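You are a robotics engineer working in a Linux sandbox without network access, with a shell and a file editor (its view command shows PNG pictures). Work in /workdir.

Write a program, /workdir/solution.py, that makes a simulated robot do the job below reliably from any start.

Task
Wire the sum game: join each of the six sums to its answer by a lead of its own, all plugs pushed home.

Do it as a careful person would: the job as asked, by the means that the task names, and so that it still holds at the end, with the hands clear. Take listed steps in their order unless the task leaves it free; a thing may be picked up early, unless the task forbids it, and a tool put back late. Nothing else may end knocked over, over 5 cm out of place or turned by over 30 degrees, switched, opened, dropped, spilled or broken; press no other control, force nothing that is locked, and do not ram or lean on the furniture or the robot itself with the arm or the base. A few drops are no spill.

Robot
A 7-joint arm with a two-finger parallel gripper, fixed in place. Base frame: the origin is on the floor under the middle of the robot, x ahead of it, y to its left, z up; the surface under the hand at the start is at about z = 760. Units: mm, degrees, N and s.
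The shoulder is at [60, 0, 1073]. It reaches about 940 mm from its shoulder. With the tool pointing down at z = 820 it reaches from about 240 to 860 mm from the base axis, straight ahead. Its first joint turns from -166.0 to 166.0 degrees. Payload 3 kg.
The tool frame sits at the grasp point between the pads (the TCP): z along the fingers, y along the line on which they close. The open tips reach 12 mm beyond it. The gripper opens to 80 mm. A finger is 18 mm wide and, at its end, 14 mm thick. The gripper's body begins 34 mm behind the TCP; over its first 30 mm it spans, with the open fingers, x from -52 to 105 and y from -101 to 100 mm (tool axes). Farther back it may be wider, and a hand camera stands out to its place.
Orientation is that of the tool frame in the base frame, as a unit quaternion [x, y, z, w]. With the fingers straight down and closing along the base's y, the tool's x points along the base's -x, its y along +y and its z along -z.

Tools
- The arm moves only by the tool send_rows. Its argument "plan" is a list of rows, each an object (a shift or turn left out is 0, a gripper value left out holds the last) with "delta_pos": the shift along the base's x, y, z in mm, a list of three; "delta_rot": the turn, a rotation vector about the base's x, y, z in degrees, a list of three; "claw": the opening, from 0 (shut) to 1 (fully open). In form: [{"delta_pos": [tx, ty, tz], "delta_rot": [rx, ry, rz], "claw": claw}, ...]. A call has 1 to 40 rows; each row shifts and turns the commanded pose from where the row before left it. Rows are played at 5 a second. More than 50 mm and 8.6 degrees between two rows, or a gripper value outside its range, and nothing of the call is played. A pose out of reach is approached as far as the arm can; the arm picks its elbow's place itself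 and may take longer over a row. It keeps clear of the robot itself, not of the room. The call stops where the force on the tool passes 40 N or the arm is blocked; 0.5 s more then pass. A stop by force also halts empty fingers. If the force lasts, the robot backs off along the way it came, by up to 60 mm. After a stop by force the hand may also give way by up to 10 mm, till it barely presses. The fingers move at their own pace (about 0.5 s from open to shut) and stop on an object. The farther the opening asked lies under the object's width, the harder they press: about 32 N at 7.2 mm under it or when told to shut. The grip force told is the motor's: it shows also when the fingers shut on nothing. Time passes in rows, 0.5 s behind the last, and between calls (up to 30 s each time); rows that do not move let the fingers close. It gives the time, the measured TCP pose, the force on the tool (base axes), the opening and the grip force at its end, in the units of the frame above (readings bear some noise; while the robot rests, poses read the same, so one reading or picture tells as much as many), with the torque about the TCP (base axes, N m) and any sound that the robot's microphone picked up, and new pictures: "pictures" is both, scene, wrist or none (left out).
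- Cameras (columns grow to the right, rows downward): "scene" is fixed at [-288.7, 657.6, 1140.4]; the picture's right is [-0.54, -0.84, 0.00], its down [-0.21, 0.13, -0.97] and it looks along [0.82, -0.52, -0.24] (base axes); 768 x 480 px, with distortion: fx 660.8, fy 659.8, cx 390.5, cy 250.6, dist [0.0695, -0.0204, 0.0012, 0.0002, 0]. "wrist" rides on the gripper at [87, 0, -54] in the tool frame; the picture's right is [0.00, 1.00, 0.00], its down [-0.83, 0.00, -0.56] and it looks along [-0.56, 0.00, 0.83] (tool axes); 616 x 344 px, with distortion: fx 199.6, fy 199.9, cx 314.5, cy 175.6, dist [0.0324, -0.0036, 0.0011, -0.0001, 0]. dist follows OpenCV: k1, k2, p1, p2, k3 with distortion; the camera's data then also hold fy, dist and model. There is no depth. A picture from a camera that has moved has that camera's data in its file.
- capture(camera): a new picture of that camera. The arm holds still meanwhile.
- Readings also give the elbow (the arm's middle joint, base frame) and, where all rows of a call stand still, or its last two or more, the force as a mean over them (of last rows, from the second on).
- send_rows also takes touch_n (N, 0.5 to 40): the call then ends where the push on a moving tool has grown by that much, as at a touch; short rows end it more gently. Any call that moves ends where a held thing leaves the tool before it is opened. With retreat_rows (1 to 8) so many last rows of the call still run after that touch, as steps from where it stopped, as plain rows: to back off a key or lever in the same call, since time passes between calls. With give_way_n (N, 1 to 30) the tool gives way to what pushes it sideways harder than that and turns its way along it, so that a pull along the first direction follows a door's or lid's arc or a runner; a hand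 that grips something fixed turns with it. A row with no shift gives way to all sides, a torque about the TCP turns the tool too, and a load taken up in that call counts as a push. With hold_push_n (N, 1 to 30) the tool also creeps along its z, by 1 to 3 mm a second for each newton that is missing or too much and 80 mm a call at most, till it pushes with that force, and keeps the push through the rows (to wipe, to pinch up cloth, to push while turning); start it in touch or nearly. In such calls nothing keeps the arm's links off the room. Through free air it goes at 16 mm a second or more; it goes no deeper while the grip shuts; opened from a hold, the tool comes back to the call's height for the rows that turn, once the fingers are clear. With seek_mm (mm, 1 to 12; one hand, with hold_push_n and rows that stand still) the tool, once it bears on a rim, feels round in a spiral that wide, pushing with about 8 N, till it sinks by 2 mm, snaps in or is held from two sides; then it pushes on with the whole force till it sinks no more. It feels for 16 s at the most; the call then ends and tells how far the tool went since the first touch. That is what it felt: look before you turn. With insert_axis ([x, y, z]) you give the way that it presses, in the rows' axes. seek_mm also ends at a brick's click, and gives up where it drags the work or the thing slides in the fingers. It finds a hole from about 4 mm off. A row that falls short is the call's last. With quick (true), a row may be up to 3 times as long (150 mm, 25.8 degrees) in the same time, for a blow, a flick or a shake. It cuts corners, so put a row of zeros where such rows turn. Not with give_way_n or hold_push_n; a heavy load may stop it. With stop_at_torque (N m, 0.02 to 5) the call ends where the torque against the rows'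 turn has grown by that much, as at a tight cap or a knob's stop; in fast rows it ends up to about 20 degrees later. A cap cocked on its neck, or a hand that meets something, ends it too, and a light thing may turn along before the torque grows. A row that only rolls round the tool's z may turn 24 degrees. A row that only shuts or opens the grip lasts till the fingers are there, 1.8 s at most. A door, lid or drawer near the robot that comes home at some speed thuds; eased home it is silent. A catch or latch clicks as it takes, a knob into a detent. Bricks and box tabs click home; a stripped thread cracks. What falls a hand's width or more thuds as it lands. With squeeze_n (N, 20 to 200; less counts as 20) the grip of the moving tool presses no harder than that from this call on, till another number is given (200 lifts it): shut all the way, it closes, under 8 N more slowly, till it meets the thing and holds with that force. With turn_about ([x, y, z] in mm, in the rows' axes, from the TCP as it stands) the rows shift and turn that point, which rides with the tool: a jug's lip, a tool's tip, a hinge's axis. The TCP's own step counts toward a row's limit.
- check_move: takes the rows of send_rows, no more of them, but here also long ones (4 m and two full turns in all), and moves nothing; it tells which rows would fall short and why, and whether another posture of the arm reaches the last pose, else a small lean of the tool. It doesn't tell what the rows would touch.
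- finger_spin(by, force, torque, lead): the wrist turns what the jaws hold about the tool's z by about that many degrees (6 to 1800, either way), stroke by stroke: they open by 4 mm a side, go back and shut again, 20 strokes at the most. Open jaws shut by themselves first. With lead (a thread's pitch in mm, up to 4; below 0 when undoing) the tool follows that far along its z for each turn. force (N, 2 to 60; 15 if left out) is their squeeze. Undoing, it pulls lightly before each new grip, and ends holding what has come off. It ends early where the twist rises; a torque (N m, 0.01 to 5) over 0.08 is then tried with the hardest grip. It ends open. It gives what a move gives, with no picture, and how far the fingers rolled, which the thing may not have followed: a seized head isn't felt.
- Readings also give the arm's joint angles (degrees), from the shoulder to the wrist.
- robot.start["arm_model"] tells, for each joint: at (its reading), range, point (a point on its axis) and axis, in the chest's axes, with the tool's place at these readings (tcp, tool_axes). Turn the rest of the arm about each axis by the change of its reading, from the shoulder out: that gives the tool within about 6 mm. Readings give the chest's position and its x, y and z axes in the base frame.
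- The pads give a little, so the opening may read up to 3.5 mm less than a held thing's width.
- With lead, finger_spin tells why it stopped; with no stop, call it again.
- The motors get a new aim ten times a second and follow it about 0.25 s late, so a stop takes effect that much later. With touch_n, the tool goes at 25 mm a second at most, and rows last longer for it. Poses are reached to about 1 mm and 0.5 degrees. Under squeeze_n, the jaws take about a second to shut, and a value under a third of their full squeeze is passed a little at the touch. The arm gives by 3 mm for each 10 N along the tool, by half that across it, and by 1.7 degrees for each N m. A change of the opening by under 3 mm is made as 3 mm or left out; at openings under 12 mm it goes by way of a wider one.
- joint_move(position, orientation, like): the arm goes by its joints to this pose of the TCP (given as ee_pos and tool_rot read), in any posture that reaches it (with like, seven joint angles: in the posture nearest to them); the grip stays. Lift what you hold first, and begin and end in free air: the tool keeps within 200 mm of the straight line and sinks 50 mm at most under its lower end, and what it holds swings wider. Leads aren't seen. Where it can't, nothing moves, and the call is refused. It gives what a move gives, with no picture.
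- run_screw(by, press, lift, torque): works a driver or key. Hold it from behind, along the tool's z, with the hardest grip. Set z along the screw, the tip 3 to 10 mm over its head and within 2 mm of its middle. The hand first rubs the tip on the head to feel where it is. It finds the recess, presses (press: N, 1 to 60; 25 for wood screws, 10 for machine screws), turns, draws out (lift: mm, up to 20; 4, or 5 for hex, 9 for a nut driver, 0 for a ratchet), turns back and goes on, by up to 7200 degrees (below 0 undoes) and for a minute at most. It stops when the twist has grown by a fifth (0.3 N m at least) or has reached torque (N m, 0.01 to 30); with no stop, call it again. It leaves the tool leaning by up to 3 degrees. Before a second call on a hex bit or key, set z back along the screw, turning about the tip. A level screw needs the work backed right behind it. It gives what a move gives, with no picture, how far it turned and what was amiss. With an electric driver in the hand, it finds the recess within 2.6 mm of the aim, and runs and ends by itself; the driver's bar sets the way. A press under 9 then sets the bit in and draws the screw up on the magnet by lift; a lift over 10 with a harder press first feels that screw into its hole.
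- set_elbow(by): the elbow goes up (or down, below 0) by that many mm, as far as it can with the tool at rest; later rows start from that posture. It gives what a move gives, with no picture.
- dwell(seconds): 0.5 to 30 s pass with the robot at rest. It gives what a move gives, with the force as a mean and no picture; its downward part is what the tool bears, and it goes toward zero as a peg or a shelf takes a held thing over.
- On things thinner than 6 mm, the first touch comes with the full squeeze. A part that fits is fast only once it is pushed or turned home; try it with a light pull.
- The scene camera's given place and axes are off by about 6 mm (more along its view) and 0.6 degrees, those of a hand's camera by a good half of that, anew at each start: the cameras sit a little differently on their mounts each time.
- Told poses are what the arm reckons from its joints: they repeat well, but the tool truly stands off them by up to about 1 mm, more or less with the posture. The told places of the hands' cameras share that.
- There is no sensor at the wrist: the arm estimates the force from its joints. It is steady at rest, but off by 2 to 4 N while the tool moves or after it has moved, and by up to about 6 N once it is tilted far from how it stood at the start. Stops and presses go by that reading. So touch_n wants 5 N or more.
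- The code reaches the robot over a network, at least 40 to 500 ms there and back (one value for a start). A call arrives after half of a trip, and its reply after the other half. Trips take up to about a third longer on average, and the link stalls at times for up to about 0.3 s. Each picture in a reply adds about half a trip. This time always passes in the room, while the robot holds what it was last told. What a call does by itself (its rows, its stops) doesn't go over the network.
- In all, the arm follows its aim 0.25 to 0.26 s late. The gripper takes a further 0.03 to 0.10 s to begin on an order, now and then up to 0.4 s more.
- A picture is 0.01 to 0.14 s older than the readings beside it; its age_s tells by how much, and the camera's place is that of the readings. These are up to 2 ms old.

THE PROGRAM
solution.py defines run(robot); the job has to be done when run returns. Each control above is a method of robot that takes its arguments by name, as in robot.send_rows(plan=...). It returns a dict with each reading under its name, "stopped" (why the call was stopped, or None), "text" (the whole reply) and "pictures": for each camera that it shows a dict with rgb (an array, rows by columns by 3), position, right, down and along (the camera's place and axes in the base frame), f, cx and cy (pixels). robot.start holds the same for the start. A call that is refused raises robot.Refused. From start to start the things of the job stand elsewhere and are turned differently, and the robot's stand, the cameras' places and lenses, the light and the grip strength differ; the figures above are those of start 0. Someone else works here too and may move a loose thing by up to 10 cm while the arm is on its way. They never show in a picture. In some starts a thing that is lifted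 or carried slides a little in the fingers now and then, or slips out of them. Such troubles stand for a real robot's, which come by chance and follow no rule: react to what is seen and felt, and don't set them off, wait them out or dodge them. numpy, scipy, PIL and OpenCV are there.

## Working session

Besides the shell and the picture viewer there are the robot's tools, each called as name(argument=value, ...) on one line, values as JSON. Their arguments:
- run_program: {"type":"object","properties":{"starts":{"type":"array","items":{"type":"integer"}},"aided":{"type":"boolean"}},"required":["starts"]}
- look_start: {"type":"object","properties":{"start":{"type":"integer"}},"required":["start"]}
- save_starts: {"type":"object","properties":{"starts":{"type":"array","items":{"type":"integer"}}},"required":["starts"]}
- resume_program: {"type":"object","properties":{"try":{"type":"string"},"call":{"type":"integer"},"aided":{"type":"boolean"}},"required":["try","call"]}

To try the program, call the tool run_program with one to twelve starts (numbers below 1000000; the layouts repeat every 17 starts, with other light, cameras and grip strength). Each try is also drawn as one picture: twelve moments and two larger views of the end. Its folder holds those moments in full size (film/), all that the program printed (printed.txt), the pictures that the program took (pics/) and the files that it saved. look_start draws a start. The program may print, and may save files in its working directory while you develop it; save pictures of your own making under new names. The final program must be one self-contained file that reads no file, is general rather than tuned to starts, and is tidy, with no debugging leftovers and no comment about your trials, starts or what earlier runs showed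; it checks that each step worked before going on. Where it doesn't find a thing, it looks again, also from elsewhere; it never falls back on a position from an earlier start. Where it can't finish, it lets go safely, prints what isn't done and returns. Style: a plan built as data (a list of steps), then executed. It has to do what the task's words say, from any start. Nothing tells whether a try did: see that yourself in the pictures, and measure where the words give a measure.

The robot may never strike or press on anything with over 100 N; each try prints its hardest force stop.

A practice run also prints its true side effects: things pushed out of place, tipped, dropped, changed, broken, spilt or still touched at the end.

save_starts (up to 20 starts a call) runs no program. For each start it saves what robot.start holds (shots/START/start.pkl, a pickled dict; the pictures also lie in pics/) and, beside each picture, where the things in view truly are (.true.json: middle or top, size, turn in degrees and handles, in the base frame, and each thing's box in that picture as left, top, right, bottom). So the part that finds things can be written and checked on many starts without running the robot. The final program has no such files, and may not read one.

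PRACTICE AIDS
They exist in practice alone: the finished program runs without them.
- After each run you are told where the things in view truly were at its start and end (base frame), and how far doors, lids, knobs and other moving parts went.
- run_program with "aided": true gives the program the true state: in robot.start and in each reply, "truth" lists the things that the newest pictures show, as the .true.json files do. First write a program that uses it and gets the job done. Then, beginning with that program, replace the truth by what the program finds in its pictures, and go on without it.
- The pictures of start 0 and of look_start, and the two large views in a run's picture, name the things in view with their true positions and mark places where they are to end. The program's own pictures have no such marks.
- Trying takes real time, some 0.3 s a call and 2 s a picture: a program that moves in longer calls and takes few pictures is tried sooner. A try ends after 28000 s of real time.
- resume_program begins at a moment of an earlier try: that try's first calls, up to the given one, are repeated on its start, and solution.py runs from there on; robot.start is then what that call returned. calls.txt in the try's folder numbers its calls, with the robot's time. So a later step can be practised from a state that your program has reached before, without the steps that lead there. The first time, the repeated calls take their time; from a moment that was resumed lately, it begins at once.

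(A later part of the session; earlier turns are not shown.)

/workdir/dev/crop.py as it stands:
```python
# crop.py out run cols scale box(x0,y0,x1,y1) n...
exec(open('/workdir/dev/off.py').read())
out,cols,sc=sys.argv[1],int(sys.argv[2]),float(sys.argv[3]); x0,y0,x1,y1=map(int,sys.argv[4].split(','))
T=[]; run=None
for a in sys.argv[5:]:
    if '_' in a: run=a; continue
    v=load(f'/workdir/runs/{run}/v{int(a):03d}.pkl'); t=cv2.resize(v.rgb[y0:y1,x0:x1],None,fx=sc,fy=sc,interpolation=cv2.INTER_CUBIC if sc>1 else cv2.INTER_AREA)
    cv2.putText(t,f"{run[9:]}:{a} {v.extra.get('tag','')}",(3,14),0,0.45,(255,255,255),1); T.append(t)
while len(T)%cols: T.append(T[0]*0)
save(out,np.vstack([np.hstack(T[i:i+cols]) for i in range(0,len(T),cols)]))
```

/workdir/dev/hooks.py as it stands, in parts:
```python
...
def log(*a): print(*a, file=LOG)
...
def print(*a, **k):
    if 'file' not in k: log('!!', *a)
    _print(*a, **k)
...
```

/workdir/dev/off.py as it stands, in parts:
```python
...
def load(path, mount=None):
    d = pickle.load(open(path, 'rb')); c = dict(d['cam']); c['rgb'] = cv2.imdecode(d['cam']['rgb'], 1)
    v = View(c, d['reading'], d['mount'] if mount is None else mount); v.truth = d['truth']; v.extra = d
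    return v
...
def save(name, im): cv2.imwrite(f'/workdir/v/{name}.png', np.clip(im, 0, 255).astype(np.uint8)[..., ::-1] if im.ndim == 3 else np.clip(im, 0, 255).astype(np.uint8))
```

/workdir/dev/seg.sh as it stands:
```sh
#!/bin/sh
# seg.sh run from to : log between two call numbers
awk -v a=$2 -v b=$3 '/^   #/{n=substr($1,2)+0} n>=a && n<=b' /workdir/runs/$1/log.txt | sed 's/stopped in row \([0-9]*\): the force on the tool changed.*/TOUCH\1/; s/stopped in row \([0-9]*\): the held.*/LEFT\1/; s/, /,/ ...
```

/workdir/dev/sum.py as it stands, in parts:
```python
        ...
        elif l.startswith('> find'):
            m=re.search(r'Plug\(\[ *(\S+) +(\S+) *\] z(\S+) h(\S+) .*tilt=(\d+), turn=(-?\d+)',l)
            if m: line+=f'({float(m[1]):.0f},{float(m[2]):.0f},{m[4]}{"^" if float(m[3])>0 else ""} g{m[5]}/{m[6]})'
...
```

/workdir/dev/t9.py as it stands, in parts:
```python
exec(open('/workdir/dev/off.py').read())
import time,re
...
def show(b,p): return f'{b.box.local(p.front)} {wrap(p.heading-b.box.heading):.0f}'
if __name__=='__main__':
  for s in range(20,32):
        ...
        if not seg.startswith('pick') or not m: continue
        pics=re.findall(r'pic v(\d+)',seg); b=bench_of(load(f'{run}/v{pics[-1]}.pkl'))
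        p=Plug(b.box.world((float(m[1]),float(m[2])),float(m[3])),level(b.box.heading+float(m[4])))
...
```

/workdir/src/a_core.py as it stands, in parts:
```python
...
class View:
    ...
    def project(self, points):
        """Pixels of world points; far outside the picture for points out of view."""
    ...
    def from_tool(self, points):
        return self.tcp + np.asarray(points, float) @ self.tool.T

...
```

```bash
cd /workdir && python3 dev/sum.py -a 022_start28 022_start30 | cut -c1-360
```

```text
--- 022_start28
 !!!! JOINT #2 t3 p[580.7 pick#31(-126,-206,90 g45/0) ins12#55 a0.3 m0 s-1.1 P0.2
 pick#89(-100,-294,-145 g40/0) ins1#110 a1.2 m0 s0.8 P0.7
 pick#146(-126,206,-90 g45/0) ins6#170 a-1.7 m0 s-1.9 P0.8
 pick#206(-91,287,140 g40/0) ins2#227 a2.5 m0 s-0.5 P0.9
 pick#262(-53,204,-90 g45/0) ins0#286 a0.6 m1 s-6.3 P0.4
 pick#330(-66,287,137 g40/0) ins10#351 a1.6 m0 s-0.3 P0.5
 pick#388(25,205,-90 g45/8) ins7#412 a1.1 m0 s-0.6 P1.5
 pick#448(-132,308,116 g45/0) ins5#469 a-1.6 m0 s-0.6 P0.3
 pick#507(-51,-206,90 g45/0) ins11#531 a0.1 m0 s0.9 P0.3
 pick#568(-102,-314,-129 g45/0) ins4#589 a-2.8 m2 s-0.5 P1.7
 pick#632(25,-206,89 g45/-8) ins3#656 a-1.4 m0 s1.1 P0.2
 pick#695(-68,-272,-106 g40/0) ins9#719 a1.0 m0 s-2.0 P1.2
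 INSPECT#755 F12 !!!! All sums are joined
   red6:11.0 red2:11.0 blu0:11.0 blu10:11.0 gre7:11.0 gre5:11.0 ora12:11.0 ora1:11.0 pur11:11.0 pur4:11.0
--- 022_start30
 !!!! JOINT #2 t3 p[365.4 pick#31(-126,-206,90 g45/0) ins12#55 a-0.1 m0 s-6.1 P0.5
 pick#95(-100,-301,-141 g45/-8) ins1#116 a2.7 m0 s-1.3 P1.0
 pick#153(-126,205,-90 g45/0) ins6#177 a0.9 m1 s0.8 P0.2
 pick#216(-101,282,142 g40/0) ins2#237 a3.4 m5x a3.9 m6 s3.8 s4.0 s2.3 CLASPF4 tug#327 !!plug does not go home
 pick#332 !!no plug of lead is see pick#349 !!no plug of lead is see pick#366 !!no plug of lead is see pick#383(-53,205,-91 g45/8) ins0#407 a2.5 m0 s-1.6 P1.0
 pick#444(-75,287,140 g45/-8) ins10#465 a-1.0 m0 s0.5 P2.2
 pick#500(23,207,-89 g35/24) ins7#524 a3.1 m1 s3.8 P0.1
 pick#568(-142,301,118 g45/0) ins5#589 a-1.6 m0 s-1.0 P0.0
 pick#626(-50,-207,91 g45/0) ins11#650 a-0.3 m0 s-0.8 P0.8
 pick#685(-99,-311,-129 g45/0) ins4#706 a5.2 m5x a-1.4 m5 s-1.1 P1.1
 pick#779(26,-207,91 g45/-8) ins3#806 a3.8 m0 s4.3 P2.4
 pick#845(-76,-277,-111 g40/0) ins9#869 a0.6 m0 s0.2 P1.1
 INSPECT#908 F10 pick#917(16,71,-158^ g15/0) !!plug is not where it w pick#937(16,71,-158^ g15/0) !!plug is not where it w pick#957 !!no plug of lead is see pick#974 !!no plug of lead is see pick#991 !!no plug of lead is see pick#1008 !!no plug of lead is see pick#1025 !!no plug of lead is see pick#1042 !!no plug of lead is see INSPECT#1059 F10 pick#1068 !!!
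 pick#1367(-118,254,75 g45/24) ins2#1388 a-0.8 m0 s-0.5 P1.3
 INSPECT#1423 F11 !!second plug for 9-5=4.
   red6:11.6 red2:11.6 blu0:11.6 blu10:11.6 gre7:11.6 gre5:11.6 ora12:11.6 ora1:11.6 pur11:11.6 pur4:11.6
```

```bash
cd /workdir && dev/seg.sh 022_start30 226 335 120 | grep -v ' n1 dz-\?0\.[0-9] ' | grep -v 'dz4.5' | cut -c1-170; grep -A22 '== inspect' runs/022_start30/log.txt | grep -E 'see_th|pic' | head -40 | awk '{printf "%s ", $3}'
```

```text
 #226 n2 dz0.0 p[155.2,675.7,783.6] F[-1.3,-4.3,5.1] w10.7 sq20 
 #227 n5 dz50.0 p[155.3,675.1,831.8] F[-2.0,-0.1,0.5] w10.7 
 > pick True
== stand_up [Lead3[ 1. -0.],2] #227
 #228 n27 dz82.8 p[256.8,629.5,914.0] F[-1.6,-2.5,-1.2] w10.6 
 #230 pic v030 red plug [ 6.7 0.1 16.1] tilt 68
 > fit_held Held([14.9 -0.3 23.8] a50.1 s0.96)
 > follow_box 0.48
 #231 n6 dz-58.9 p[239.5,648.2,855.7] F[-1.1,-1.6,1.0] w10.6 
 #232 n6 dz-45.2 p[242.6,644.1,810.0] F[0.3,-0.5,0.7] w10.6 
 #233 n28 dz31.5 p[264.4,623.4,841.6] F[-3.1,-0.3,0.6] w10.8 sq20 
 #234 n2 dz0.0 p[260.0,627.2,841.2] F[-2.0,-1.4,-1.0] w10.6 sq200 
 #235 n4 dz40.0 p[259.9,626.9,881.3] F[-1.2,-2.3,-0.6] w10.6 
 #237 pic v031 red plug [-1.2 -0. 21.2] tilt 7
 > fit_held Held([-3.5 0.2 33.6] a0.0 s0.96)
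== lay_out [Lead3[ 1. -0.],2] #237
== insert [Lead3[ 1. -0.],2] #237
 #238 n7 dz33.0 p[408.2,583.9,914.1] F[-0.9,-1.4,-0.3] w10.6 
 #240 pic v032 red plug [-1.3 0. 21.2] tilt 7
 > fit_held Held([-3.5 0.4 32.3] a-0.0 s0.95)
 > follow_box 0.54
 #241 n4 dz-55.3 p[410.2,581.5,859.4] F[-2.3,-2.5,0.7] w10.6 
 #242 n2 dz-3.0 p[410.1,581.4,856.3] F[-1.4,-3.3,-0.5] w10.6 
 #243 n1 dz-1.0 p[410.1,581.5,855.0] F[-2.4,-2.7,-0.8] w10.6 
 #244 n1 dz-1.0 p[410.0,581.2,854.0] F[-1.4,-1.4,0.1] w10.6 
 #245 n1 dz-1.0 p[410.0,581.4,853.1] F[-2.4,-1.4,0.3] w10.6 
 #246 n1 dz-1.0 p[410.0,581.5,852.2] F[-1.1,-1.1,0.8] w10.6 
 #247 n1 dz-1.0 p[410.0,581.3,851.2] F[-0.9,-1.1,0.1] w10.6 
 #248 n1 dz-1.0 p[410.2,581.5,850.4] F[-1.6,-2.1,0.8] w10.6 
 #249 n1 dz-1.0 p[410.2,581.5,850.4] F[-1.7,-2.5,2.5] w10.6 
 #250 n1 dz-1.0 p[410.2,581.5,850.4] F[-2.1,-3.2,4.4] w10.6 
 #252 pic v033 red plug [-1.8 -0.2 21.4] tilt 7
 #253 n1 dz4.2 p[410.1,581.4,852.3] F[-1.1,-2.0,-0.6] w10.6 
 > gauged Held([-2.1 0.1 32. ] a3.4 s0.00) [[-3.3,0.4,33.6],[-2.5,0.0,32.3]]
 #254 n3 dz0.0 p[399.1,574.0,852.4] F[-1.1,-1.3,-0.2] w10.6 
 #255 n3 dz-4.5 p[399.4,574.6,850.6] F[-3.2,-4.4,6.4] w10.6 
 #260 n3 dz-4.5 p[400.4,573.6,850.0] F[-2.0,-4.6,3.2] w10.6 
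 #265 n3 dz-4.5 p[399.3,574.7,850.6] F[0.9,-2.5,4.0] w10.6 
 #268 n3 dz-4.5 p[399.5,573.7,850.4] F[-1.6,-3.1,3.7] w10.6 
 #271 n3 dz-4.5 p[398.4,575.5,850.3] F[-1.3,-4.1,4.5] w10.6 
 > PROBES 5 [[-0.3,0.4],[1.2,0.4],[-0.3,0.6],[0.4,-0.2],[-1.6,0.4]] hit False
 #273 n4 dz62.1 p[407.9,584.2,914.6] F[-1.8,-1.6,-0.8] w10.6 
 #275 pic v034 red plug [-1.2 0.2 20.8] tilt 7
 > fit_held Held([-2.1 0.7 31.5] a3.4 s0.94)
 > follow_box 0.48
 #276 n4 dz-56.8 p[409.3,581.5,858.4] F[-1.6,-2.5,-0.2] w10.6 
 #277 n2 dz-3.0 p[410.1,581.1,855.1] F[-0.9,-2.4,0.3] w10.6 
 #278 n1 dz-1.0 p[410.4,581.1,854.1] F[-2.5,-0.3,0.2] w10.6 
 #279 n1 dz-1.0 p[410.3,581.0,852.9] F[-2.1,-1.6,0.0] w10.6 
 #280 n1 dz-1.0 p[410.1,581.3,852.2] F[-1.4,-1.4,0.4] w10.6 
 #281 n1 dz-1.0 p[410.1,581.2,851.1] F[-1.9,-1.4,-0.1] w10.6 
 #282 n1 dz-1.0 p[410.0,581.2,850.4] F[-2.5,-1.6,0.4] w10.6 
 #283 n1 dz-1.0 p[410.1,581.2,850.3] F[-2.4,-1.8,2.3] w10.6 
 #284 n1 dz-1.0 p[410.1,581.2,850.3] F[-2.7,-2.5,4.2] w10.6 
 #286 pic v035 red plug [-1.2 0.2 21.3] tilt 7
 #287 n1 dz4.2 p[409.8,581.1,852.3] F[-0.6,-1.9,-0.3] w10.6 
 > gauged Held([-1.9 0.3 31.9] a3.9 s0.00) [[-2.5,0.0,32.3],[-1.2,0.5,31.5]]
 #288 n3 dz-0.0 p[398.7,574.5,852.1] F[-0.9,-2.4,0.3] w10.6 
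 #291 n3 dz-4.5 p[398.8,574.8,850.4] F[-2.5,-2.9,3.3] w10.6 
 #296 n3 dz-4.5 p[400.6,572.9,848.1] F[-1.8,-0.8,0.0] w10.6 
 > PROBES 6 [[-0.3,0.4],[1.2,0.4],[-0.3,0.6],[0.4,-0.2],[-1.6,0.4],[-0.7,-0.2]] hit [ 2. -0.2]
 #297 n2 dz-0.6 p[401.4,571.5,847.6] F[-2.9,0.5,1.2] w10.6 
 #298 n2 dz-3.5 p[401.9,570.9,846.7] F[-2.8,0.6,5.1] w10.6 
 #299 n2 dz-3.4 p[402.0,571.2,846.2] F[-1.3,-1.0,10.7] w10.6 
 #300 n1 dz-1.0 p[402.3,571.3,845.2] F[-3.2,-0.4,11.8] w10.6 
 #301 n3 dz5.9 p[402.3,571.4,845.2] F[-2.1,-0.1,1.5] w10.6 
 > PUSH 12.0 3.8
 #302 n13 dz-3.0 p[402.6,571.9,845.4] F[-2.4,-1.1,4.2] w10.6 
 #303 n2 dz3.2 p[402.6,571.7,845.4] F[-1.3,1.2,-1.3] w10.6 
 #304 n2 dz-3.5 p[402.5,571.6,845.4] F[-0.8,-0.9,6.0] w10.6 
 #305 n2 dz-2.4 p[402.5,571.6,845.4] F[-1.7,-2.3,9.7] w10.6 
 #307 n3 dz6.7 p[402.6,571.6,845.4] F[-2.4,-2.1,-0.2] w10.6 
 > PUSH 13.0 4.0
 #308 n13 dz-3.0 p[402.9,571.8,844.9] F[-1.4,-0.5,5.9] w10.6 
 #309 n2 dz2.5 p[403.0,571.6,844.9] F[-1.1,0.8,1.9] w10.6 
 #310 n2 dz-3.5 p[402.6,571.2,844.9] F[-0.4,0.1,7.3] w10.6 
 #311 n2 dz-3.5 p[402.7,571.1,844.1] F[-0.4,0.9,12.4] w10.6 
 #312 n2 dz-2.7 p[402.7,571.1,843.7] F[-2.2,-0.3,16.1] w10.6 
 #313 n1 dz-1.2 p[402.7,571.1,843.7] F[-2.5,-0.8,17.9] w10.6 
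 #314 n4 dz9.7 p[402.9,571.3,843.8] F[-3.0,-0.7,2.9] w10.6 
 > PUSH 17.0 2.3
 > seat True
 #315 n2 dz0.0 p[402.8,571.4,843.0] F[-0.3,-2.2,0.6] w14.6 
== press [Lead3[ 1. -0.],2] #315
 #316 n2 dz6.8 p[402.9,570.7,849.3] F[-1.0,-1.9,-0.7] w14.6 
 #317 n2 dz0.0 p[403.0,570.6,849.3] F[-1.0,-1.8,-0.7] w0.0 sq20 
 #318 n2 dz0.0 p[401.8,570.7,849.6] F[-0.9,-1.8,-0.6] w15.0 
 #319 n1 dz-3.0 p[401.9,570.6,846.8] F[-1.2,-1.4,-0.8] w15.0 
 #320 n2 dz0.0 p[402.0,570.5,846.9] F[-1.2,-1.3,-0.9] w0.0 sq20 
 #321 n2 dz0.0 p[402.0,570.5,846.9] F[-1.2,-1.3,-0.8] w15.0 
 #322 n1 dz-3.0 p[402.0,570.6,844.2] F[-3.4,-1.0,0.1] w15.0 
 #323 n2 dz0.0 p[402.1,570.9,843.4] F[-3.3,-1.1,0.0] w0.0 sq20 
 #324 n2 dz0.0 p[402.1,570.8,843.5] F[-3.4,-1.2,0.1] w15.0 
 #325 n1 dz-3.0 p[401.9,570.6,841.3] F[-2.2,-2.3,0.4] w15.0 
 #326 n2 dz0.0 p[401.8,570.6,840.3] F[-1.6,-1.8,1.3] w0.0 sq20 
 #327 n2 dz0.0 p[401.8,570.6,840.5] F[-1.8,-1.8,1.2] w15.0 
 > CLASP False 4 -0.9 15.0
== tug [Lead3[ 1. -0.],2,Pose] #327
 #328 n2 dz-3.1 p[402.5,570.9,837.9] F[-1.4,-2.0,0.8] w15.0 to10 
 #329 n2 dz0.0 p[402.0,571.0,837.1] F[-0.4,-2.3,1.1] w0.0 sq200 
 #330 n2 dz2.5 p[402.4,570.8,840.0] F[-1.4,-2.0,0.5] w0.0 
!! the second plug for 2*6=12: the plug does not go home
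== recover [Lead3[ 1. -0.],2] #330
 #331 n2 dz0.0 p[402.3,570.8,840.0] F[-1.5,-2.1,0.6] w15.0 
 #332 n9 dz104.4 p[402.0,571.1,944.2] F[-1.4,-2.3,0.0] w15.0 
== pick [Lead3[ 1. -0.]] #332
 #333 n16 dz41.5 p[248.9,673.8,986.1] F[-1.0,-2.9,-0.4] w79.8 
 #335 pic v036
 > loose_plugs []
v103 0.00 0.10 0.02 0.04 0.00 0.00 0.00 0.00 0.00 0.00 0.00 v104 0.02 0.67 0.08 0.02 0.02 0.06 0.00 v148 0.06 0.04 0.04 0.00 0.01 0.00 0.00 0.00 0.00 0.00 v149 0.00 0.04 0.02 0.00 0.09 0.00 0.00 0.20 
```

```bash
cd /workdir && cat > dev/g1.py <<'EOF'
exec(open('/workdir/dev/off.py').read())
import re
def cases(prefixes):
    for run in sorted(sum((glob.glob(f'/workdir/runs/{p}_start*') for p in prefixes),[])):
        t=open(run+'/log.txt').read()
        for seg in re.split(r'(?=== pick)',t):
            if '== insert' not in seg: continue
            g=re.search(r'tilt=(\d+), turn=(-?\d+)',seg)
            su=seg[seg.index('== stand_up'):]
            f0=re.search(r'fit_held Held\(\[ *(\S+) +(\S+) +(\S+) *\] a(\S+)',su)
            ins=seg[seg.index('== insert'):]
            m=re.search(r'pic v(\d+)([^\n]*)\n[^\n]*\n  > gauged Held\(\[ *(\S+) +(\S+) +(\S+) *\] a(\S+)',ins)
            if not m: continue
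            tr=re.search(r'in tool \[ *(\S+) +(\S+) +(\S+) *\] tilt (\S+)',m[2])
            t0=re.search(r'in tool \[ *(\S+) +(\S+) +(\S+) *\] tilt (\S+)',su)
            h=re.search(r'PROBES (\d+) .* hit (?:False|\[ *(\S+) +(\S+) *\])',ins)
            sh=re.search(r' p\[\S+ \S+ (\S+)\].*sq20',seg)
            yield dict(run=run,pic=int(m[1]),tilt=int(g[1]),turn=int(g[2]),f0=np.array(f0.groups(),float),front=np.array(m.groups()[2:5],float),a=float(m[6]),
                       truth=tr and [float(x) if x!='None' else 0. for x in tr.groups()],t0=t0 and [float(x) if x!='None' else 0. for x in t0.groups()],misses=h and int(h[1]),hit=h and h[2] and (float(h[2]),float(h[3])),z=float(sh[1]),
                       seats=[float(x) for x in re.findall(r'PUSH 1\d.0 (\S+)',ins)],pics=[int(x) for x in re.findall(r'pic v(\d+)',su)])
if __name__=='__main__':
    C=list(cases(['017','022'])); print(len(C))
    T=[]
    sel=[c for c in C if c['run'].endswith('022_start30')]+C[0:120:4]
    for c in sel[:40]:
        v=load(f"{c['run']}/v{c['pic']:03d}.pkl"); tip=v.from_tool(c['front']+14*np.array([np.sin(np.radians(c['a'])),0,1]))
        u=v.project(tip); x,y=int(u[0]),int(u[1])
        t=cv2.resize(v.rgb[y-12:y+24,x-14:x+14],None,fx=6,fy=6,interpolation=cv2.INTER_CUBIC)
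        q=((u-(x-14,y-12)+0.5)*6).astype(int); cv2.line(t,(0,q[1]),(25,q[1]),(255,0,0),1)
        cv2.putText(t,f"{c['hit'] and c['hit'][0]} m{c['misses']}",(3,14),0,0.5,(255,0,255),1); T.append(t)
    save('a',np.vstack([np.hstack(T[i:i+10]) for i in range(0,40,10)]))
EOF
python3 dev/g1.py
```

```text
154
```

View /workdir/v/a.png

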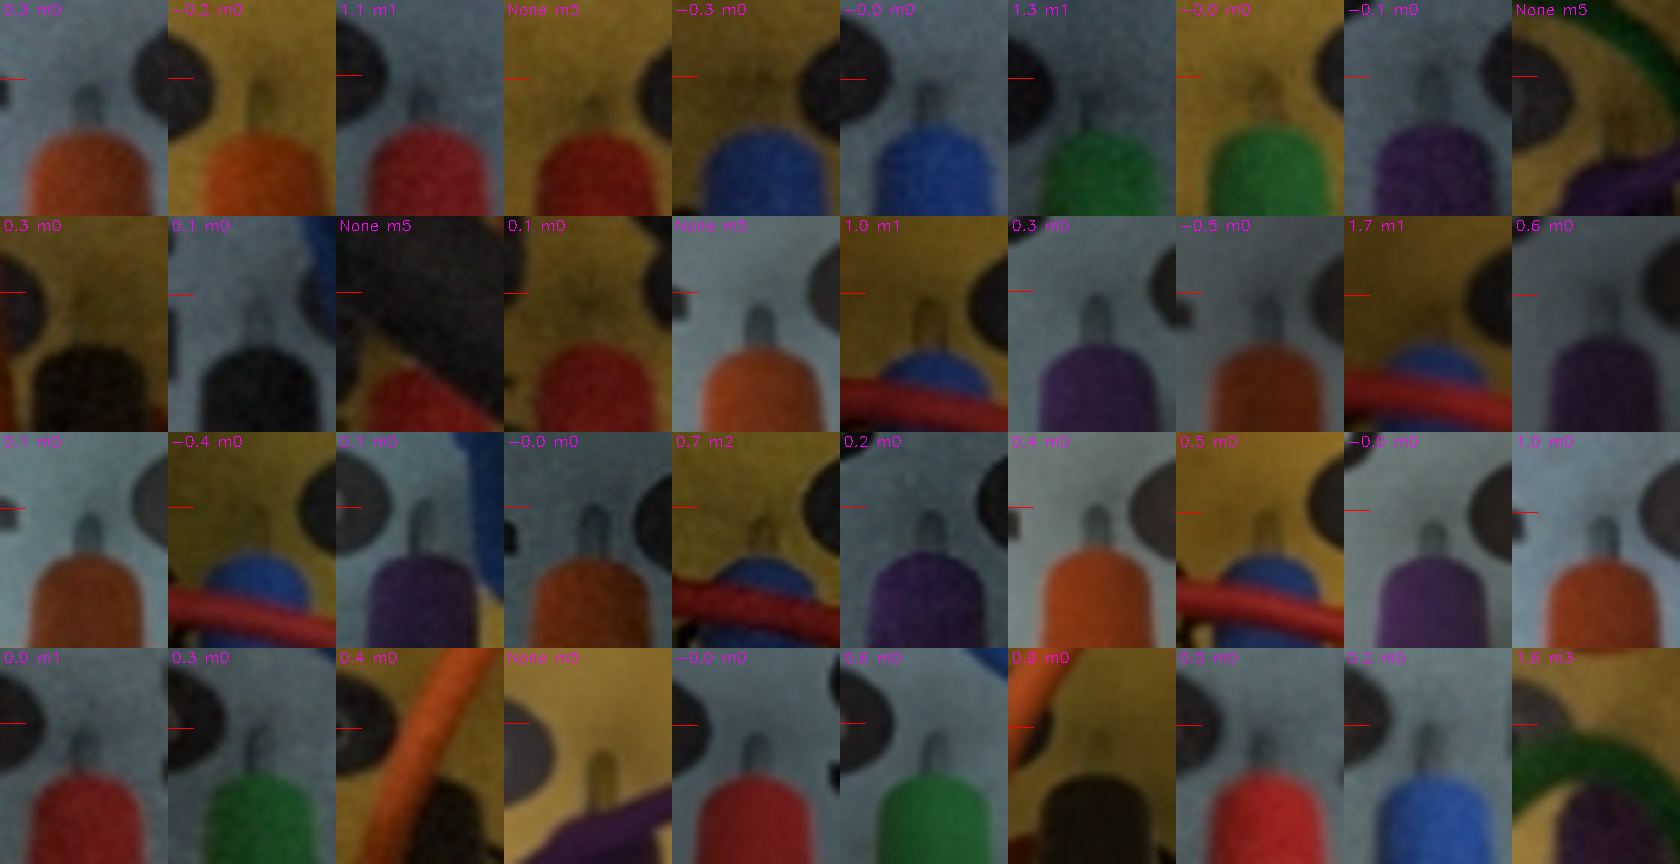

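```bash
cd /workdir && cat > dev/g2.py <<'EOF'
__name__='x'
exec(open('/workdir/dev/g1.py').read())
C=[c for c in cases(['016','017','022']) if c['truth'] and c['t0'] and not c['run'].endswith(('017_start27','017_start25'))]
R=[]
for c in C:
    cx,cy,cz,t=c['truth']; s=np.sin(np.radians(t))
    hit=c['hit'][0] if c['hit'] else None
    tipe=c['front'][0]+14*np.sin(np.radians(c['a']))
    obs=tipe-(hit if hit is not None else 0)
    sg=1 if abs(cx+24.4*s-obs)<abs(cx-24.4*s-obs) else -1
    if hit is None: sg=1 if abs(cx+10.4*s-c['front'][0])<abs(cx-10.4*s-c['front'][0]) else -1
    piv=cx-sg*s*(cz-8)
    x0,_,z0,t0=c['t0']; a0=c['f0'][3]; ex=x0-(z0-12)*np.tan(np.radians(a0))
    R.append((c['tilt'],c['turn'],cx,cz,sg*t,piv,cx+24.4*sg*s,c['front'][0],c['a'],ex,x0,z0,c['f0'][0],c['f0'][2],c['z'],c['misses'] if c['misses'] is not None else -1,c['front'][2],cx+10.4*sg*s))
R=np.array(R); np.save('/tmp/R.npy',R)
names='tilt turn cx cz lean piv tip efront ea exit x0 z0 f0x f0z z miss fz front'.split()
for t in (45,40,35):
    S=R[R[:,0]==t]; print(t,len(S),' '.join(f'{n}={m:.1f}±{s:.1f}' for n,m,s in zip(names,S.mean(0),S.std(0)))[12:])
print(names)
for r,c in zip(R,C):
    if abs(r[4])>=5 or r[15]>=3: print(c['run'][-11:],c['pic'],' '.join(f'{x:.1f}' for x in r),c['seats'])
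print('corr piv/exit',np.corrcoef(R[:,5],R[:,9])[0,1],'piv/cx',np.corrcoef(R[:,5],R[:,2])[0,1],'front err',(R[:,7]-R[:,17]).mean(),(R[:,7]-R[:,17]).std(),'lean err',(R[:,8]-R[:,4]).mean(),(R[:,8]-R[:,4]).std())
EOF
python3 dev/g2.py
```

```text
45 156 0 turn=1.3±5.7 cx=-3.2±0.8 cz=21.4±1.0 lean=-2.4±2.8 piv=-2.7±1.2 tip=-4.3±1.2 efront=-4.3±2.2 ea=-1.8±5.1 exit=-0.9±1.1 x0=4.7±0.8 z0=17.7±0.8 f0x=12.3±0.7 f0z=24.8±0.7 z=784.2±0.7 miss=0.4±1.2 fz=31.5±0.9 front=-3.7±0.8
40 32 0 turn=-0.8±4.2 cx=-2.9±1.1 cz=21.7±1.2 lean=-1.9±2.5 piv=-2.4±1.5 tip=-3.7±1.0 efront=-3.4±1.3 ea=0.3±3.2 exit=-0.2±1.8 x0=5.9±1.0 z0=17.1±0.9 f0x=13.8±0.8 f0z=23.7±0.9 z=784.7±1.0 miss=0.3±0.9 fz=31.8±1.2 front=-3.2±0.9
35 5 0 turn=22.4±3.2 cx=-1.1±0.5 cz=23.1±0.7 lean=-0.8±1.7 piv=-0.9±0.6 tip=-1.4±1.0 efront=-4.5±4.3 ea=-2.1±9.5 exit=0.7±0.8 x0=8.8±0.6 z0=17.7±0.4 f0x=17.3±0.8 f0z=23.2±0.4 z=784.3±0.6 miss=0.0±0.9 fz=33.4±0.4 front=-1.2±0.7
['tilt', 'turn', 'cx', 'cz', 'lean', 'piv', 'tip', 'efront', 'ea', 'exit', 'x0', 'z0', 'f0x', 'f0z', 'z', 'miss', 'fz', 'front']
/016_start0 30 45.0 0.0 -3.1 21.3 -5.0 -1.9 -5.2 -3.7 -0.4 -0.9 4.5 17.4 12.1 25.4 784.7 0.0 31.5 -4.0 [0.2]
/016_start0 46 45.0 0.0 -2.9 21.2 -6.0 -1.5 -5.5 -13.9 -23.8 -0.8 4.6 17.4 12.0 25.2 784.6 -1.0 31.5 -4.0 []
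/016_start1 14 45.0 0.0 -2.5 21.3 -5.0 -1.3 -4.6 -3.2 0.7 -1.9 4.9 18.8 12.6 24.2 784.6 0.0 30.4 -3.4 [0.2]
/016_start1 30 45.0 0.0 -3.0 21.7 -5.0 -1.8 -5.1 -3.2 0.8 -2.0 3.9 17.9 12.9 24.5 784.6 0.0 30.8 -3.9 [0.4]
/016_start1 38 40.0 0.0 -2.9 22.6 -5.0 -1.6 -5.0 -3.9 -1.0 -0.0 6.5 17.5 15.1 23.4 784.6 0.0 31.7 -3.8 [-4.9]
016_start13 30 45.0 0.0 -2.2 21.0 -5.0 -1.1 -4.3 -2.7 2.1 -1.2 4.7 17.9 12.7 24.3 784.1 4.0 30.6 -3.1 [1.3]
016_start13 79 45.0 0.0 -2.4 21.1 -5.0 -1.3 -4.5 -2.8 1.7 -0.3 5.1 17.4 12.4 23.7 784.0 3.0 30.7 -3.3 [0.6]
/016_start2 30 45.0 0.0 -2.7 20.9 -5.0 -1.6 -4.8 -3.6 -0.4 -0.6 4.6 17.2 12.2 25.0 784.2 0.0 31.3 -3.6 [-1.3]
/016_start5 59 45.0 -8.0 -2.0 21.5 -2.0 -1.5 -2.9 -7.8 -10.2 -0.6 5.7 17.3 13.6 24.4 785.0 4.0 31.9 -2.4 []
/016_start7 30 45.0 0.0 -3.1 21.0 -6.0 -1.7 -5.7 -4.5 -2.5 -1.2 4.7 17.9 12.4 25.0 784.2 0.0 31.2 -4.2 [-1.0]
/016_start7 90 45.0 0.0 -4.8 21.8 -5.0 -3.6 -6.9 -5.6 -5.0 -6.1 1.2 19.2 8.6 27.0 788.5 4.0 31.9 -5.7 [4.0, 3.5, 3.1]
017_start20 15 45.0 0.0 -2.5 20.5 -8.0 -0.8 -5.9 -3.6 -0.2 0.0 5.4 17.4 12.3 24.7 783.9 5.0 30.8 -3.9 [3.0, 1.7, -0.4]
017_start20 29 45.0 0.0 -3.4 20.7 -5.0 -2.3 -5.5 -3.5 -0.1 -0.4 4.4 16.8 12.5 24.6 783.9 0.0 31.0 -4.3 [0.1]
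017_start20 65 45.0 0.0 -3.7 20.5 -5.0 -2.6 -5.8 -3.9 -1.0 0.1 4.9 16.8 12.0 24.2 783.8 0.0 30.8 -4.6 [-1.8]
017_start21 39 45.0 0.0 -3.2 20.4 -6.0 -1.9 -5.8 -3.2 0.7 -0.0 4.6 16.7 12.4 24.9 783.6 1.0 30.8 -4.3 [2.6, 0.5]
017_start22 15 45.0 0.0 -3.2 21.0 -6.0 -1.8 -5.8 -4.2 -1.8 -0.7 4.8 17.5 12.2 24.5 784.2 0.0 31.0 -4.3 [-1.9]
017_start22 27 45.0 0.0 -3.6 20.7 -8.0 -1.8 -7.0 -3.7 -0.4 -0.9 4.2 17.1 12.3 24.7 784.2 5.0 30.7 -5.0 [2.9, 1.6, 0.6]
017_start23 21 40.0 0.0 -1.5 20.9 -5.0 -0.4 -3.6 -3.2 0.9 0.8 6.5 16.8 14.3 23.4 784.1 0.0 31.0 -2.4 [-6.4]
017_start23 33 40.0 0.0 -3.1 20.8 -5.0 -2.0 -5.2 -2.7 1.9 -0.4 5.7 17.1 14.4 23.7 784.2 1.0 30.9 -4.0 [0.6]
017_start23 39 45.0 0.0 -3.0 20.7 -6.0 -1.7 -5.6 -3.5 0.0 -0.7 3.8 16.5 12.2 24.4 784.0 2.0 30.8 -4.1 [-6.1]
017_start23 63 45.0 0.0 -3.1 20.6 -5.0 -2.0 -5.2 -4.0 -1.3 0.2 5.8 17.6 12.7 24.5 783.8 0.0 30.7 -4.0 [-1.1]
017_start23 69 45.0 0.0 -2.2 20.8 -8.0 -0.4 -5.6 -4.1 -1.4 -1.1 4.9 18.0 12.3 24.6 784.1 1.0 30.9 -3.6 [0.4]
017_start24 63 45.0 0.0 -2.3 21.0 -7.0 -0.7 -5.3 -3.6 -0.2 -0.6 5.0 17.6 12.3 24.3 784.2 0.0 30.9 -3.6 [-1.0]
017_start24 69 45.0 0.0 -3.8 21.4 1.0 -4.0 -3.4 -1.1 5.8 -0.3 4.8 17.1 11.4 23.7 784.2 5.0 31.3 -3.6 [-0.7]
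017_start26 15 45.0 0.0 -4.0 20.8 -6.0 -2.7 -6.6 -3.5 0.1 -0.7 4.0 16.7 12.4 24.2 784.2 1.0 30.4 -5.1 [0.5]
017_start26 33 40.0 0.0 -1.6 21.2 -5.0 -0.4 -3.7 -3.1 1.0 0.8 6.5 16.8 14.2 23.2 784.4 1.0 30.8 -2.5 [-1.8]
017_start26 39 45.0 0.0 -1.2 21.1 -5.0 -0.1 -3.3 -2.5 2.6 -0.9 5.3 18.2 12.8 24.6 784.2 2.0 30.7 -2.1 [0.8]
017_start26 63 45.0 0.0 -3.8 21.1 -6.0 -2.4 -6.4 -3.5 -0.0 -2.0 3.5 17.5 12.3 24.3 784.3 0.0 30.7 -4.9 [0.6]
017_start26 69 45.0 0.0 -4.5 21.5 -5.0 -3.3 -6.6 -4.1 -1.5 -2.0 4.3 18.3 12.7 24.4 784.1 0.0 31.1 -5.4 [0.7]
017_start28 27 45.0 0.0 -3.6 20.9 5.0 -4.7 -1.5 -3.3 0.5 -1.1 4.1 17.2 12.2 25.0 784.3 0.0 31.1 -2.7 [-1.2]
017_start28 39 45.0 0.0 -3.1 20.8 -6.0 -1.8 -5.7 -3.0 1.3 -1.5 4.2 17.7 12.3 25.1 784.4 3.0 31.0 -4.2 [0.9]
017_start28 51 45.0 8.0 -3.0 20.8 -6.0 -1.7 -5.6 -3.7 -0.5 -1.5 4.1 17.6 12.3 25.2 784.5 0.0 31.0 -4.1 [0.4]
017_start29 15 45.0 0.0 -3.6 20.7 -7.0 -2.1 -6.6 -3.7 -0.5 -0.6 3.9 16.5 12.3 24.5 784.2 0.0 30.7 -4.9 [0.6]
017_start29 27 45.0 0.0 -1.8 21.6 -5.0 -0.6 -3.9 -3.3 0.6 -0.6 6.1 18.7 13.4 25.2 783.9 0.0 31.6 -2.7 [1.3]
017_start29 75 45.0 0.0 -3.4 21.5 -6.0 -2.0 -6.0 -2.6 2.2 -1.0 5.1 18.1 13.2 25.0 784.0 3.0 31.5 -4.5 [2.2, 2.2, -0.0]
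017_start30 15 45.0 0.0 -2.0 20.1 -6.0 -0.7 -4.6 -3.4 0.3 0.5 4.9 16.4 11.9 24.2 783.8 2.0 30.5 -3.1 [0.3]
017_start30 27 45.0 0.0 -1.6 20.2 -6.0 -0.3 -4.2 -2.6 2.3 0.8 5.7 16.9 12.9 24.6 783.4 2.0 30.6 -2.7 [2.4, 2.3, 2.3]
017_start30 71 45.0 0.0 -1.9 20.4 -6.0 -0.6 -4.5 -3.2 0.7 -0.1 5.3 17.4 12.2 24.2 783.5 1.0 30.8 -3.0 [0.2]
017_start30 77 45.0 0.0 -2.5 20.7 5.0 -3.6 -0.4 -2.8 1.6 0.4 5.0 16.6 11.9 23.7 783.3 2.0 31.1 -1.6 [0.2]
017_start31 21 40.0 0.0 -0.7 20.8 -6.0 0.6 -3.3 -1.9 4.0 2.2 8.1 16.9 14.4 23.8 784.4 1.0 30.9 -1.8 [2.7, 2.6, -1.4]
017_start31 27 45.0 0.0 -2.7 21.1 -5.0 -1.6 -4.8 -3.3 0.5 -1.1 4.5 17.6 12.7 25.3 784.3 0.0 31.2 -3.6 [1.1]
017_start31 39 45.0 0.0 -2.8 20.8 -6.0 -1.5 -5.4 -3.8 -0.8 -1.7 4.1 17.8 12.1 24.6 784.2 1.0 30.9 -3.9 [0.8]
017_start31 63 45.0 0.0 -2.3 21.0 -5.0 -1.2 -4.4 -3.1 0.9 -0.0 5.6 17.6 12.1 24.2 784.0 0.0 31.1 -3.2 [0.6]
022_start28 15 45.0 0.0 -2.0 21.0 -5.0 -0.9 -4.1 -3.4 0.3 -0.3 5.5 17.7 12.7 24.6 784.1 0.0 31.0 -2.9 [-1.1]
022_start28 21 40.0 0.0 -1.8 20.9 -6.0 -0.5 -4.4 -3.0 1.2 0.5 7.2 17.6 13.9 23.6 784.6 0.0 30.9 -2.9 [0.8]
022_start28 39 45.0 0.0 -3.1 20.7 -6.0 -1.8 -5.7 -3.2 0.6 -1.3 4.2 17.5 12.4 24.9 784.3 1.0 30.7 -4.2 [-6.3]
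022_start28 63 45.0 0.0 -2.4 21.0 -6.0 -1.0 -5.0 -3.5 0.1 -0.5 5.0 17.5 12.6 24.7 784.0 0.0 31.0 -3.5 [0.9]
022_start30 27 45.0 0.0 -3.1 20.2 -5.0 -2.0 -5.2 -3.1 0.9 -0.5 4.3 16.8 12.9 24.8 783.3 1.0 30.8 -4.0 [0.8]
022_start30 33 40.0 0.0 -1.8 21.4 -7.0 -0.2 -4.8 -2.1 3.4 1.8 6.7 16.1 14.9 23.8 783.6 5.0 32.0 -3.1 [3.8, 4.0, 2.3]
022_start30 86 45.0 0.0 -3.5 20.9 2.0 -4.0 -2.6 -1.4 5.2 -0.0 4.9 16.9 12.6 24.6 783.4 5.0 31.5 -3.1 [-1.1]
022_start30 179 45.0 0.0 -0.4 15.5 -10.0 0.9 -4.6 -0.9 8.1 3.8 6.5 14.7 12.8 24.9 783.5 5.0 26.1 -2.2 []
corr piv/exit 0.4469637437520013 piv/cx 0.8830246325799187 front err -0.6266907506704258 2.2528833447352588 lean err 0.8487046632124351 5.802358898622512
```

```bash
cd /workdir && cat >> dev/g2.py <<'EOF'
print()
ok=np.array(['016' not in c['run'] for c in C])&(abs(R[:,7]-R[:,17])<3)
S=R[ok]; col=lambda n:S[:,names.index(n)]
print(ok.sum(),'front err',(col('efront')-col('front')).mean(),(col('efront')-col('front')).std())
et=col('efront')+14*np.sin(np.radians(col('ea')))
print('now tip err',(et-col('tip')).mean(),(et-col('tip')).std(),'lean',(col('ea')-col('lean')).mean(),(col('ea')-col('lean')).std())
for y in ('tip','lean','piv','front'):
  for X in (['efront'],['efront','fz'],['efront','fz','f0x'],['efront','fz','f0x','f0z','tilt'],['efront','fz','f0x','f0z','tilt','z'],['fz','f0x','f0z']):
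    A=np.column_stack([np.ones(len(S))]+[col(n)-np.round(np.median(col(n)),1) for n in X]); k=np.linalg.lstsq(A,col(y),rcond=None)[0]
    print(y,X,k,'res %.2f of %.2f'%((A@k-col(y)).std(),col(y).std()))
print({n:np.round(np.median(col(n)),1) for n in ('efront','fz','f0x','f0z','tilt','z')})
import collections
for r in sorted(set(c['run'] for c in C)):
    m=np.array([c['run']==r for c in C])&ok
    if m.any(): print(r[-11:],m.sum(),'ferr %.1f±%.1f'%((R[m,7]-R[m,17]).mean(),(R[m,7]-R[m,17]).std()),'tip %.1f±%.1f'%(R[m,6].mean(),R[m,6].std()),'piv %.1f±%.1f'%(R[m,5].mean(),R[m,5].std()))
EOF
python3 dev/g2.py | sed -n '/^corr/,$p'
```

```text
corr piv/exit 0.4469637437520013 piv/cx 0.8830246325799187 front err -0.6266907506704258 2.2528833447352588 lean err 0.8487046632124351 5.802358898622512

127 front err -0.05078113012404829 0.7310875225248806
now tip err 0.5311867502111949 1.3787967738406457 lean 2.3858267716535435 3.6645078819994414
tip ['efront'] [-4.1   0.74] res 1.16 of 1.32
tip ['efront', 'fz'] [-4.18  0.85  0.31] res 1.12 of 1.32
tip ['efront', 'fz', 'f0x'] [-4.17  0.95  0.37 -0.13] res 1.12 of 1.32
tip ['efront', 'fz', 'f0x', 'f0z', 'tilt'] [-4.17  0.94  0.56 -0.09 -0.59  0.13] res 1.08 of 1.32
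tip ['efront', 'fz', 'f0x', 'f0z', 'tilt', 'z'] [-4.22  0.89  0.54 -0.38 -0.31 -0.07 -0.44] res 1.07 of 1.32
tip ['fz', 'f0x', 'f0z'] [-4.18  0.16  0.21 -0.4 ] res 1.24 of 1.32
lean ['efront'] [-2.37 -0.03] res 2.97 of 2.97
lean ['efront', 'fz'] [-2.63  0.33  1.  ] res 2.80 of 2.97
lean ['efront', 'fz', 'f0x'] [-2.53  1.09  1.44 -1.01] res 2.68 of 2.97
lean ['efront', 'fz', 'f0x', 'f0z', 'tilt'] [-2.67  1.08  1.83 -1.33 -1.2   0.01] res 2.56 of 2.97
lean ['efront', 'fz', 'f0x', 'f0z', 'tilt', 'z'] [-2.84  0.91  1.78 -2.47 -0.12 -0.76 -1.7 ] res 2.52 of 2.97
lean ['fz', 'f0x', 'f0z'] [-2.63  1.45 -0.83 -1.2 ] res 2.65 of 2.97
piv ['efront'] [-2.56  0.72] res 1.17 of 1.32
piv ['efront', 'fz'] [-2.48  0.61 -0.29] res 1.13 of 1.32
piv ['efront', 'fz', 'f0x'] [-2.54  0.21 -0.52  0.53] res 1.05 of 1.32
piv ['efront', 'fz', 'f0x', 'f0z', 'tilt'] [-2.44  0.21 -0.57  0.82  0.1   0.16] res 1.01 of 1.32
piv ['efront', 'fz', 'f0x', 'f0z', 'tilt', 'z'] [-2.36  0.28 -0.55  1.3  -0.36  0.48  0.73] res 0.99 of 1.32
piv ['fz', 'f0x', 'f0z'] [-2.48 -0.71  0.73  0.35] res 1.03 of 1.32
front ['efront'] [-3.52  0.74] res 0.70 of 0.94
front ['efront', 'fz'] [-3.54  0.77  0.07] res 0.70 of 0.94
front ['efront', 'fz', 'f0x'] [-3.55  0.68  0.02  0.11] res 0.69 of 0.94
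front ['efront', 'fz', 'f0x', 'f0z', 'tilt'] [-3.52  0.67  0.11  0.23 -0.3   0.13] res 0.68 of 0.94
front ['efront', 'fz', 'f0x', 'f0z', 'tilt', 'z'] [-3.52  0.67  0.11  0.22 -0.29  0.11 -0.02] res 0.68 of 0.94
front ['fz', 'f0x', 'f0z'] [-3.54 -0.19  0.41 -0.11] res 0.81 of 0.94
{'efront': np.float64(-3.6), 'fz': np.float64(31.2), 'f0x': np.float64(12.5), 'f0z': np.float64(24.6), 'tilt': np.float64(45.0), 'z': np.float64(784.0)}
017_start20 10 ferr 0.1±0.4 tip -4.0±1.5 piv -2.9±1.0
017_start21 10 ferr -0.1±0.6 tip -4.4±1.2 piv -3.2±1.0
017_start22 10 ferr -0.0±0.5 tip -4.5±1.1 piv -2.8±0.7
017_start23 10 ferr -0.1±0.7 tip -4.2±1.5 piv -2.1±1.3
017_start24 10 ferr -0.1±1.0 tip -3.9±0.9 piv -2.5±0.8
017_start26 10 ferr 0.0±1.0 tip -4.4±1.4 piv -2.1±1.2
017_start28 10 ferr -0.1±0.6 tip -4.2±1.2 piv -2.7±1.1
017_start29 11 ferr -0.4±1.2 tip -3.8±1.3 piv -2.3±1.6
017_start30 13 ferr -0.2±0.5 tip -3.4±1.4 piv -2.1±1.2
017_start31 10 ferr 0.0±0.4 tip -4.5±0.6 piv -2.3±1.8
022_start28 10 ferr 0.0±0.5 tip -3.9±1.3 piv -2.7±1.5
022_start30 13 ferr 0.3±0.7 tip -3.5±1.3 piv -2.3±1.6
```

```bash
cd /workdir && python3 dev/sum.py -a 022_start30 | sed -n '14,15p' | cut -c1-10 >/dev/null; awk '/== pick/{p=$0} /> find/{print p, $0} /== inspect/{print}' runs/022_start30/log.txt | sed -n '13,40p' | cut -c1-150; python3 dev/crop.py a 2 1.4 0,0,616,344 022_start30 38 104 106 107
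```

```text
== inspect [] #908
== pick [Lead0[ 0.7 -0.6]] #917   > find [Plug([16.1 71.2] z6.0 h-158 s0.62), Grip(tilt=15, turn=0)]
== pick [Lead0[ 0.7 -0.6]] #937   > find [Plug([16.2 71.2] z6.0 h-158 s0.66), Grip(tilt=15, turn=0)]
== inspect [] #1059
== pick [Lead3[ 1. -0.]] #1137   > find [Plug([47.5 60.3] z6.0 h-132 s0.63), Grip(tilt=15, turn=0)]
== pick [Lead3[ 1. -0.]] #1155   > find [Plug([-106.   303.2] z-29.5 h125 s0.85), Grip(tilt=45, turn=0)]
== pick [Lead3[ 1. -0.]] #1367   > find [Plug([-118.2  254.2] z-29.5 h75 s0.85), Grip(tilt=45, turn=24)]
== inspect [] #1423
```

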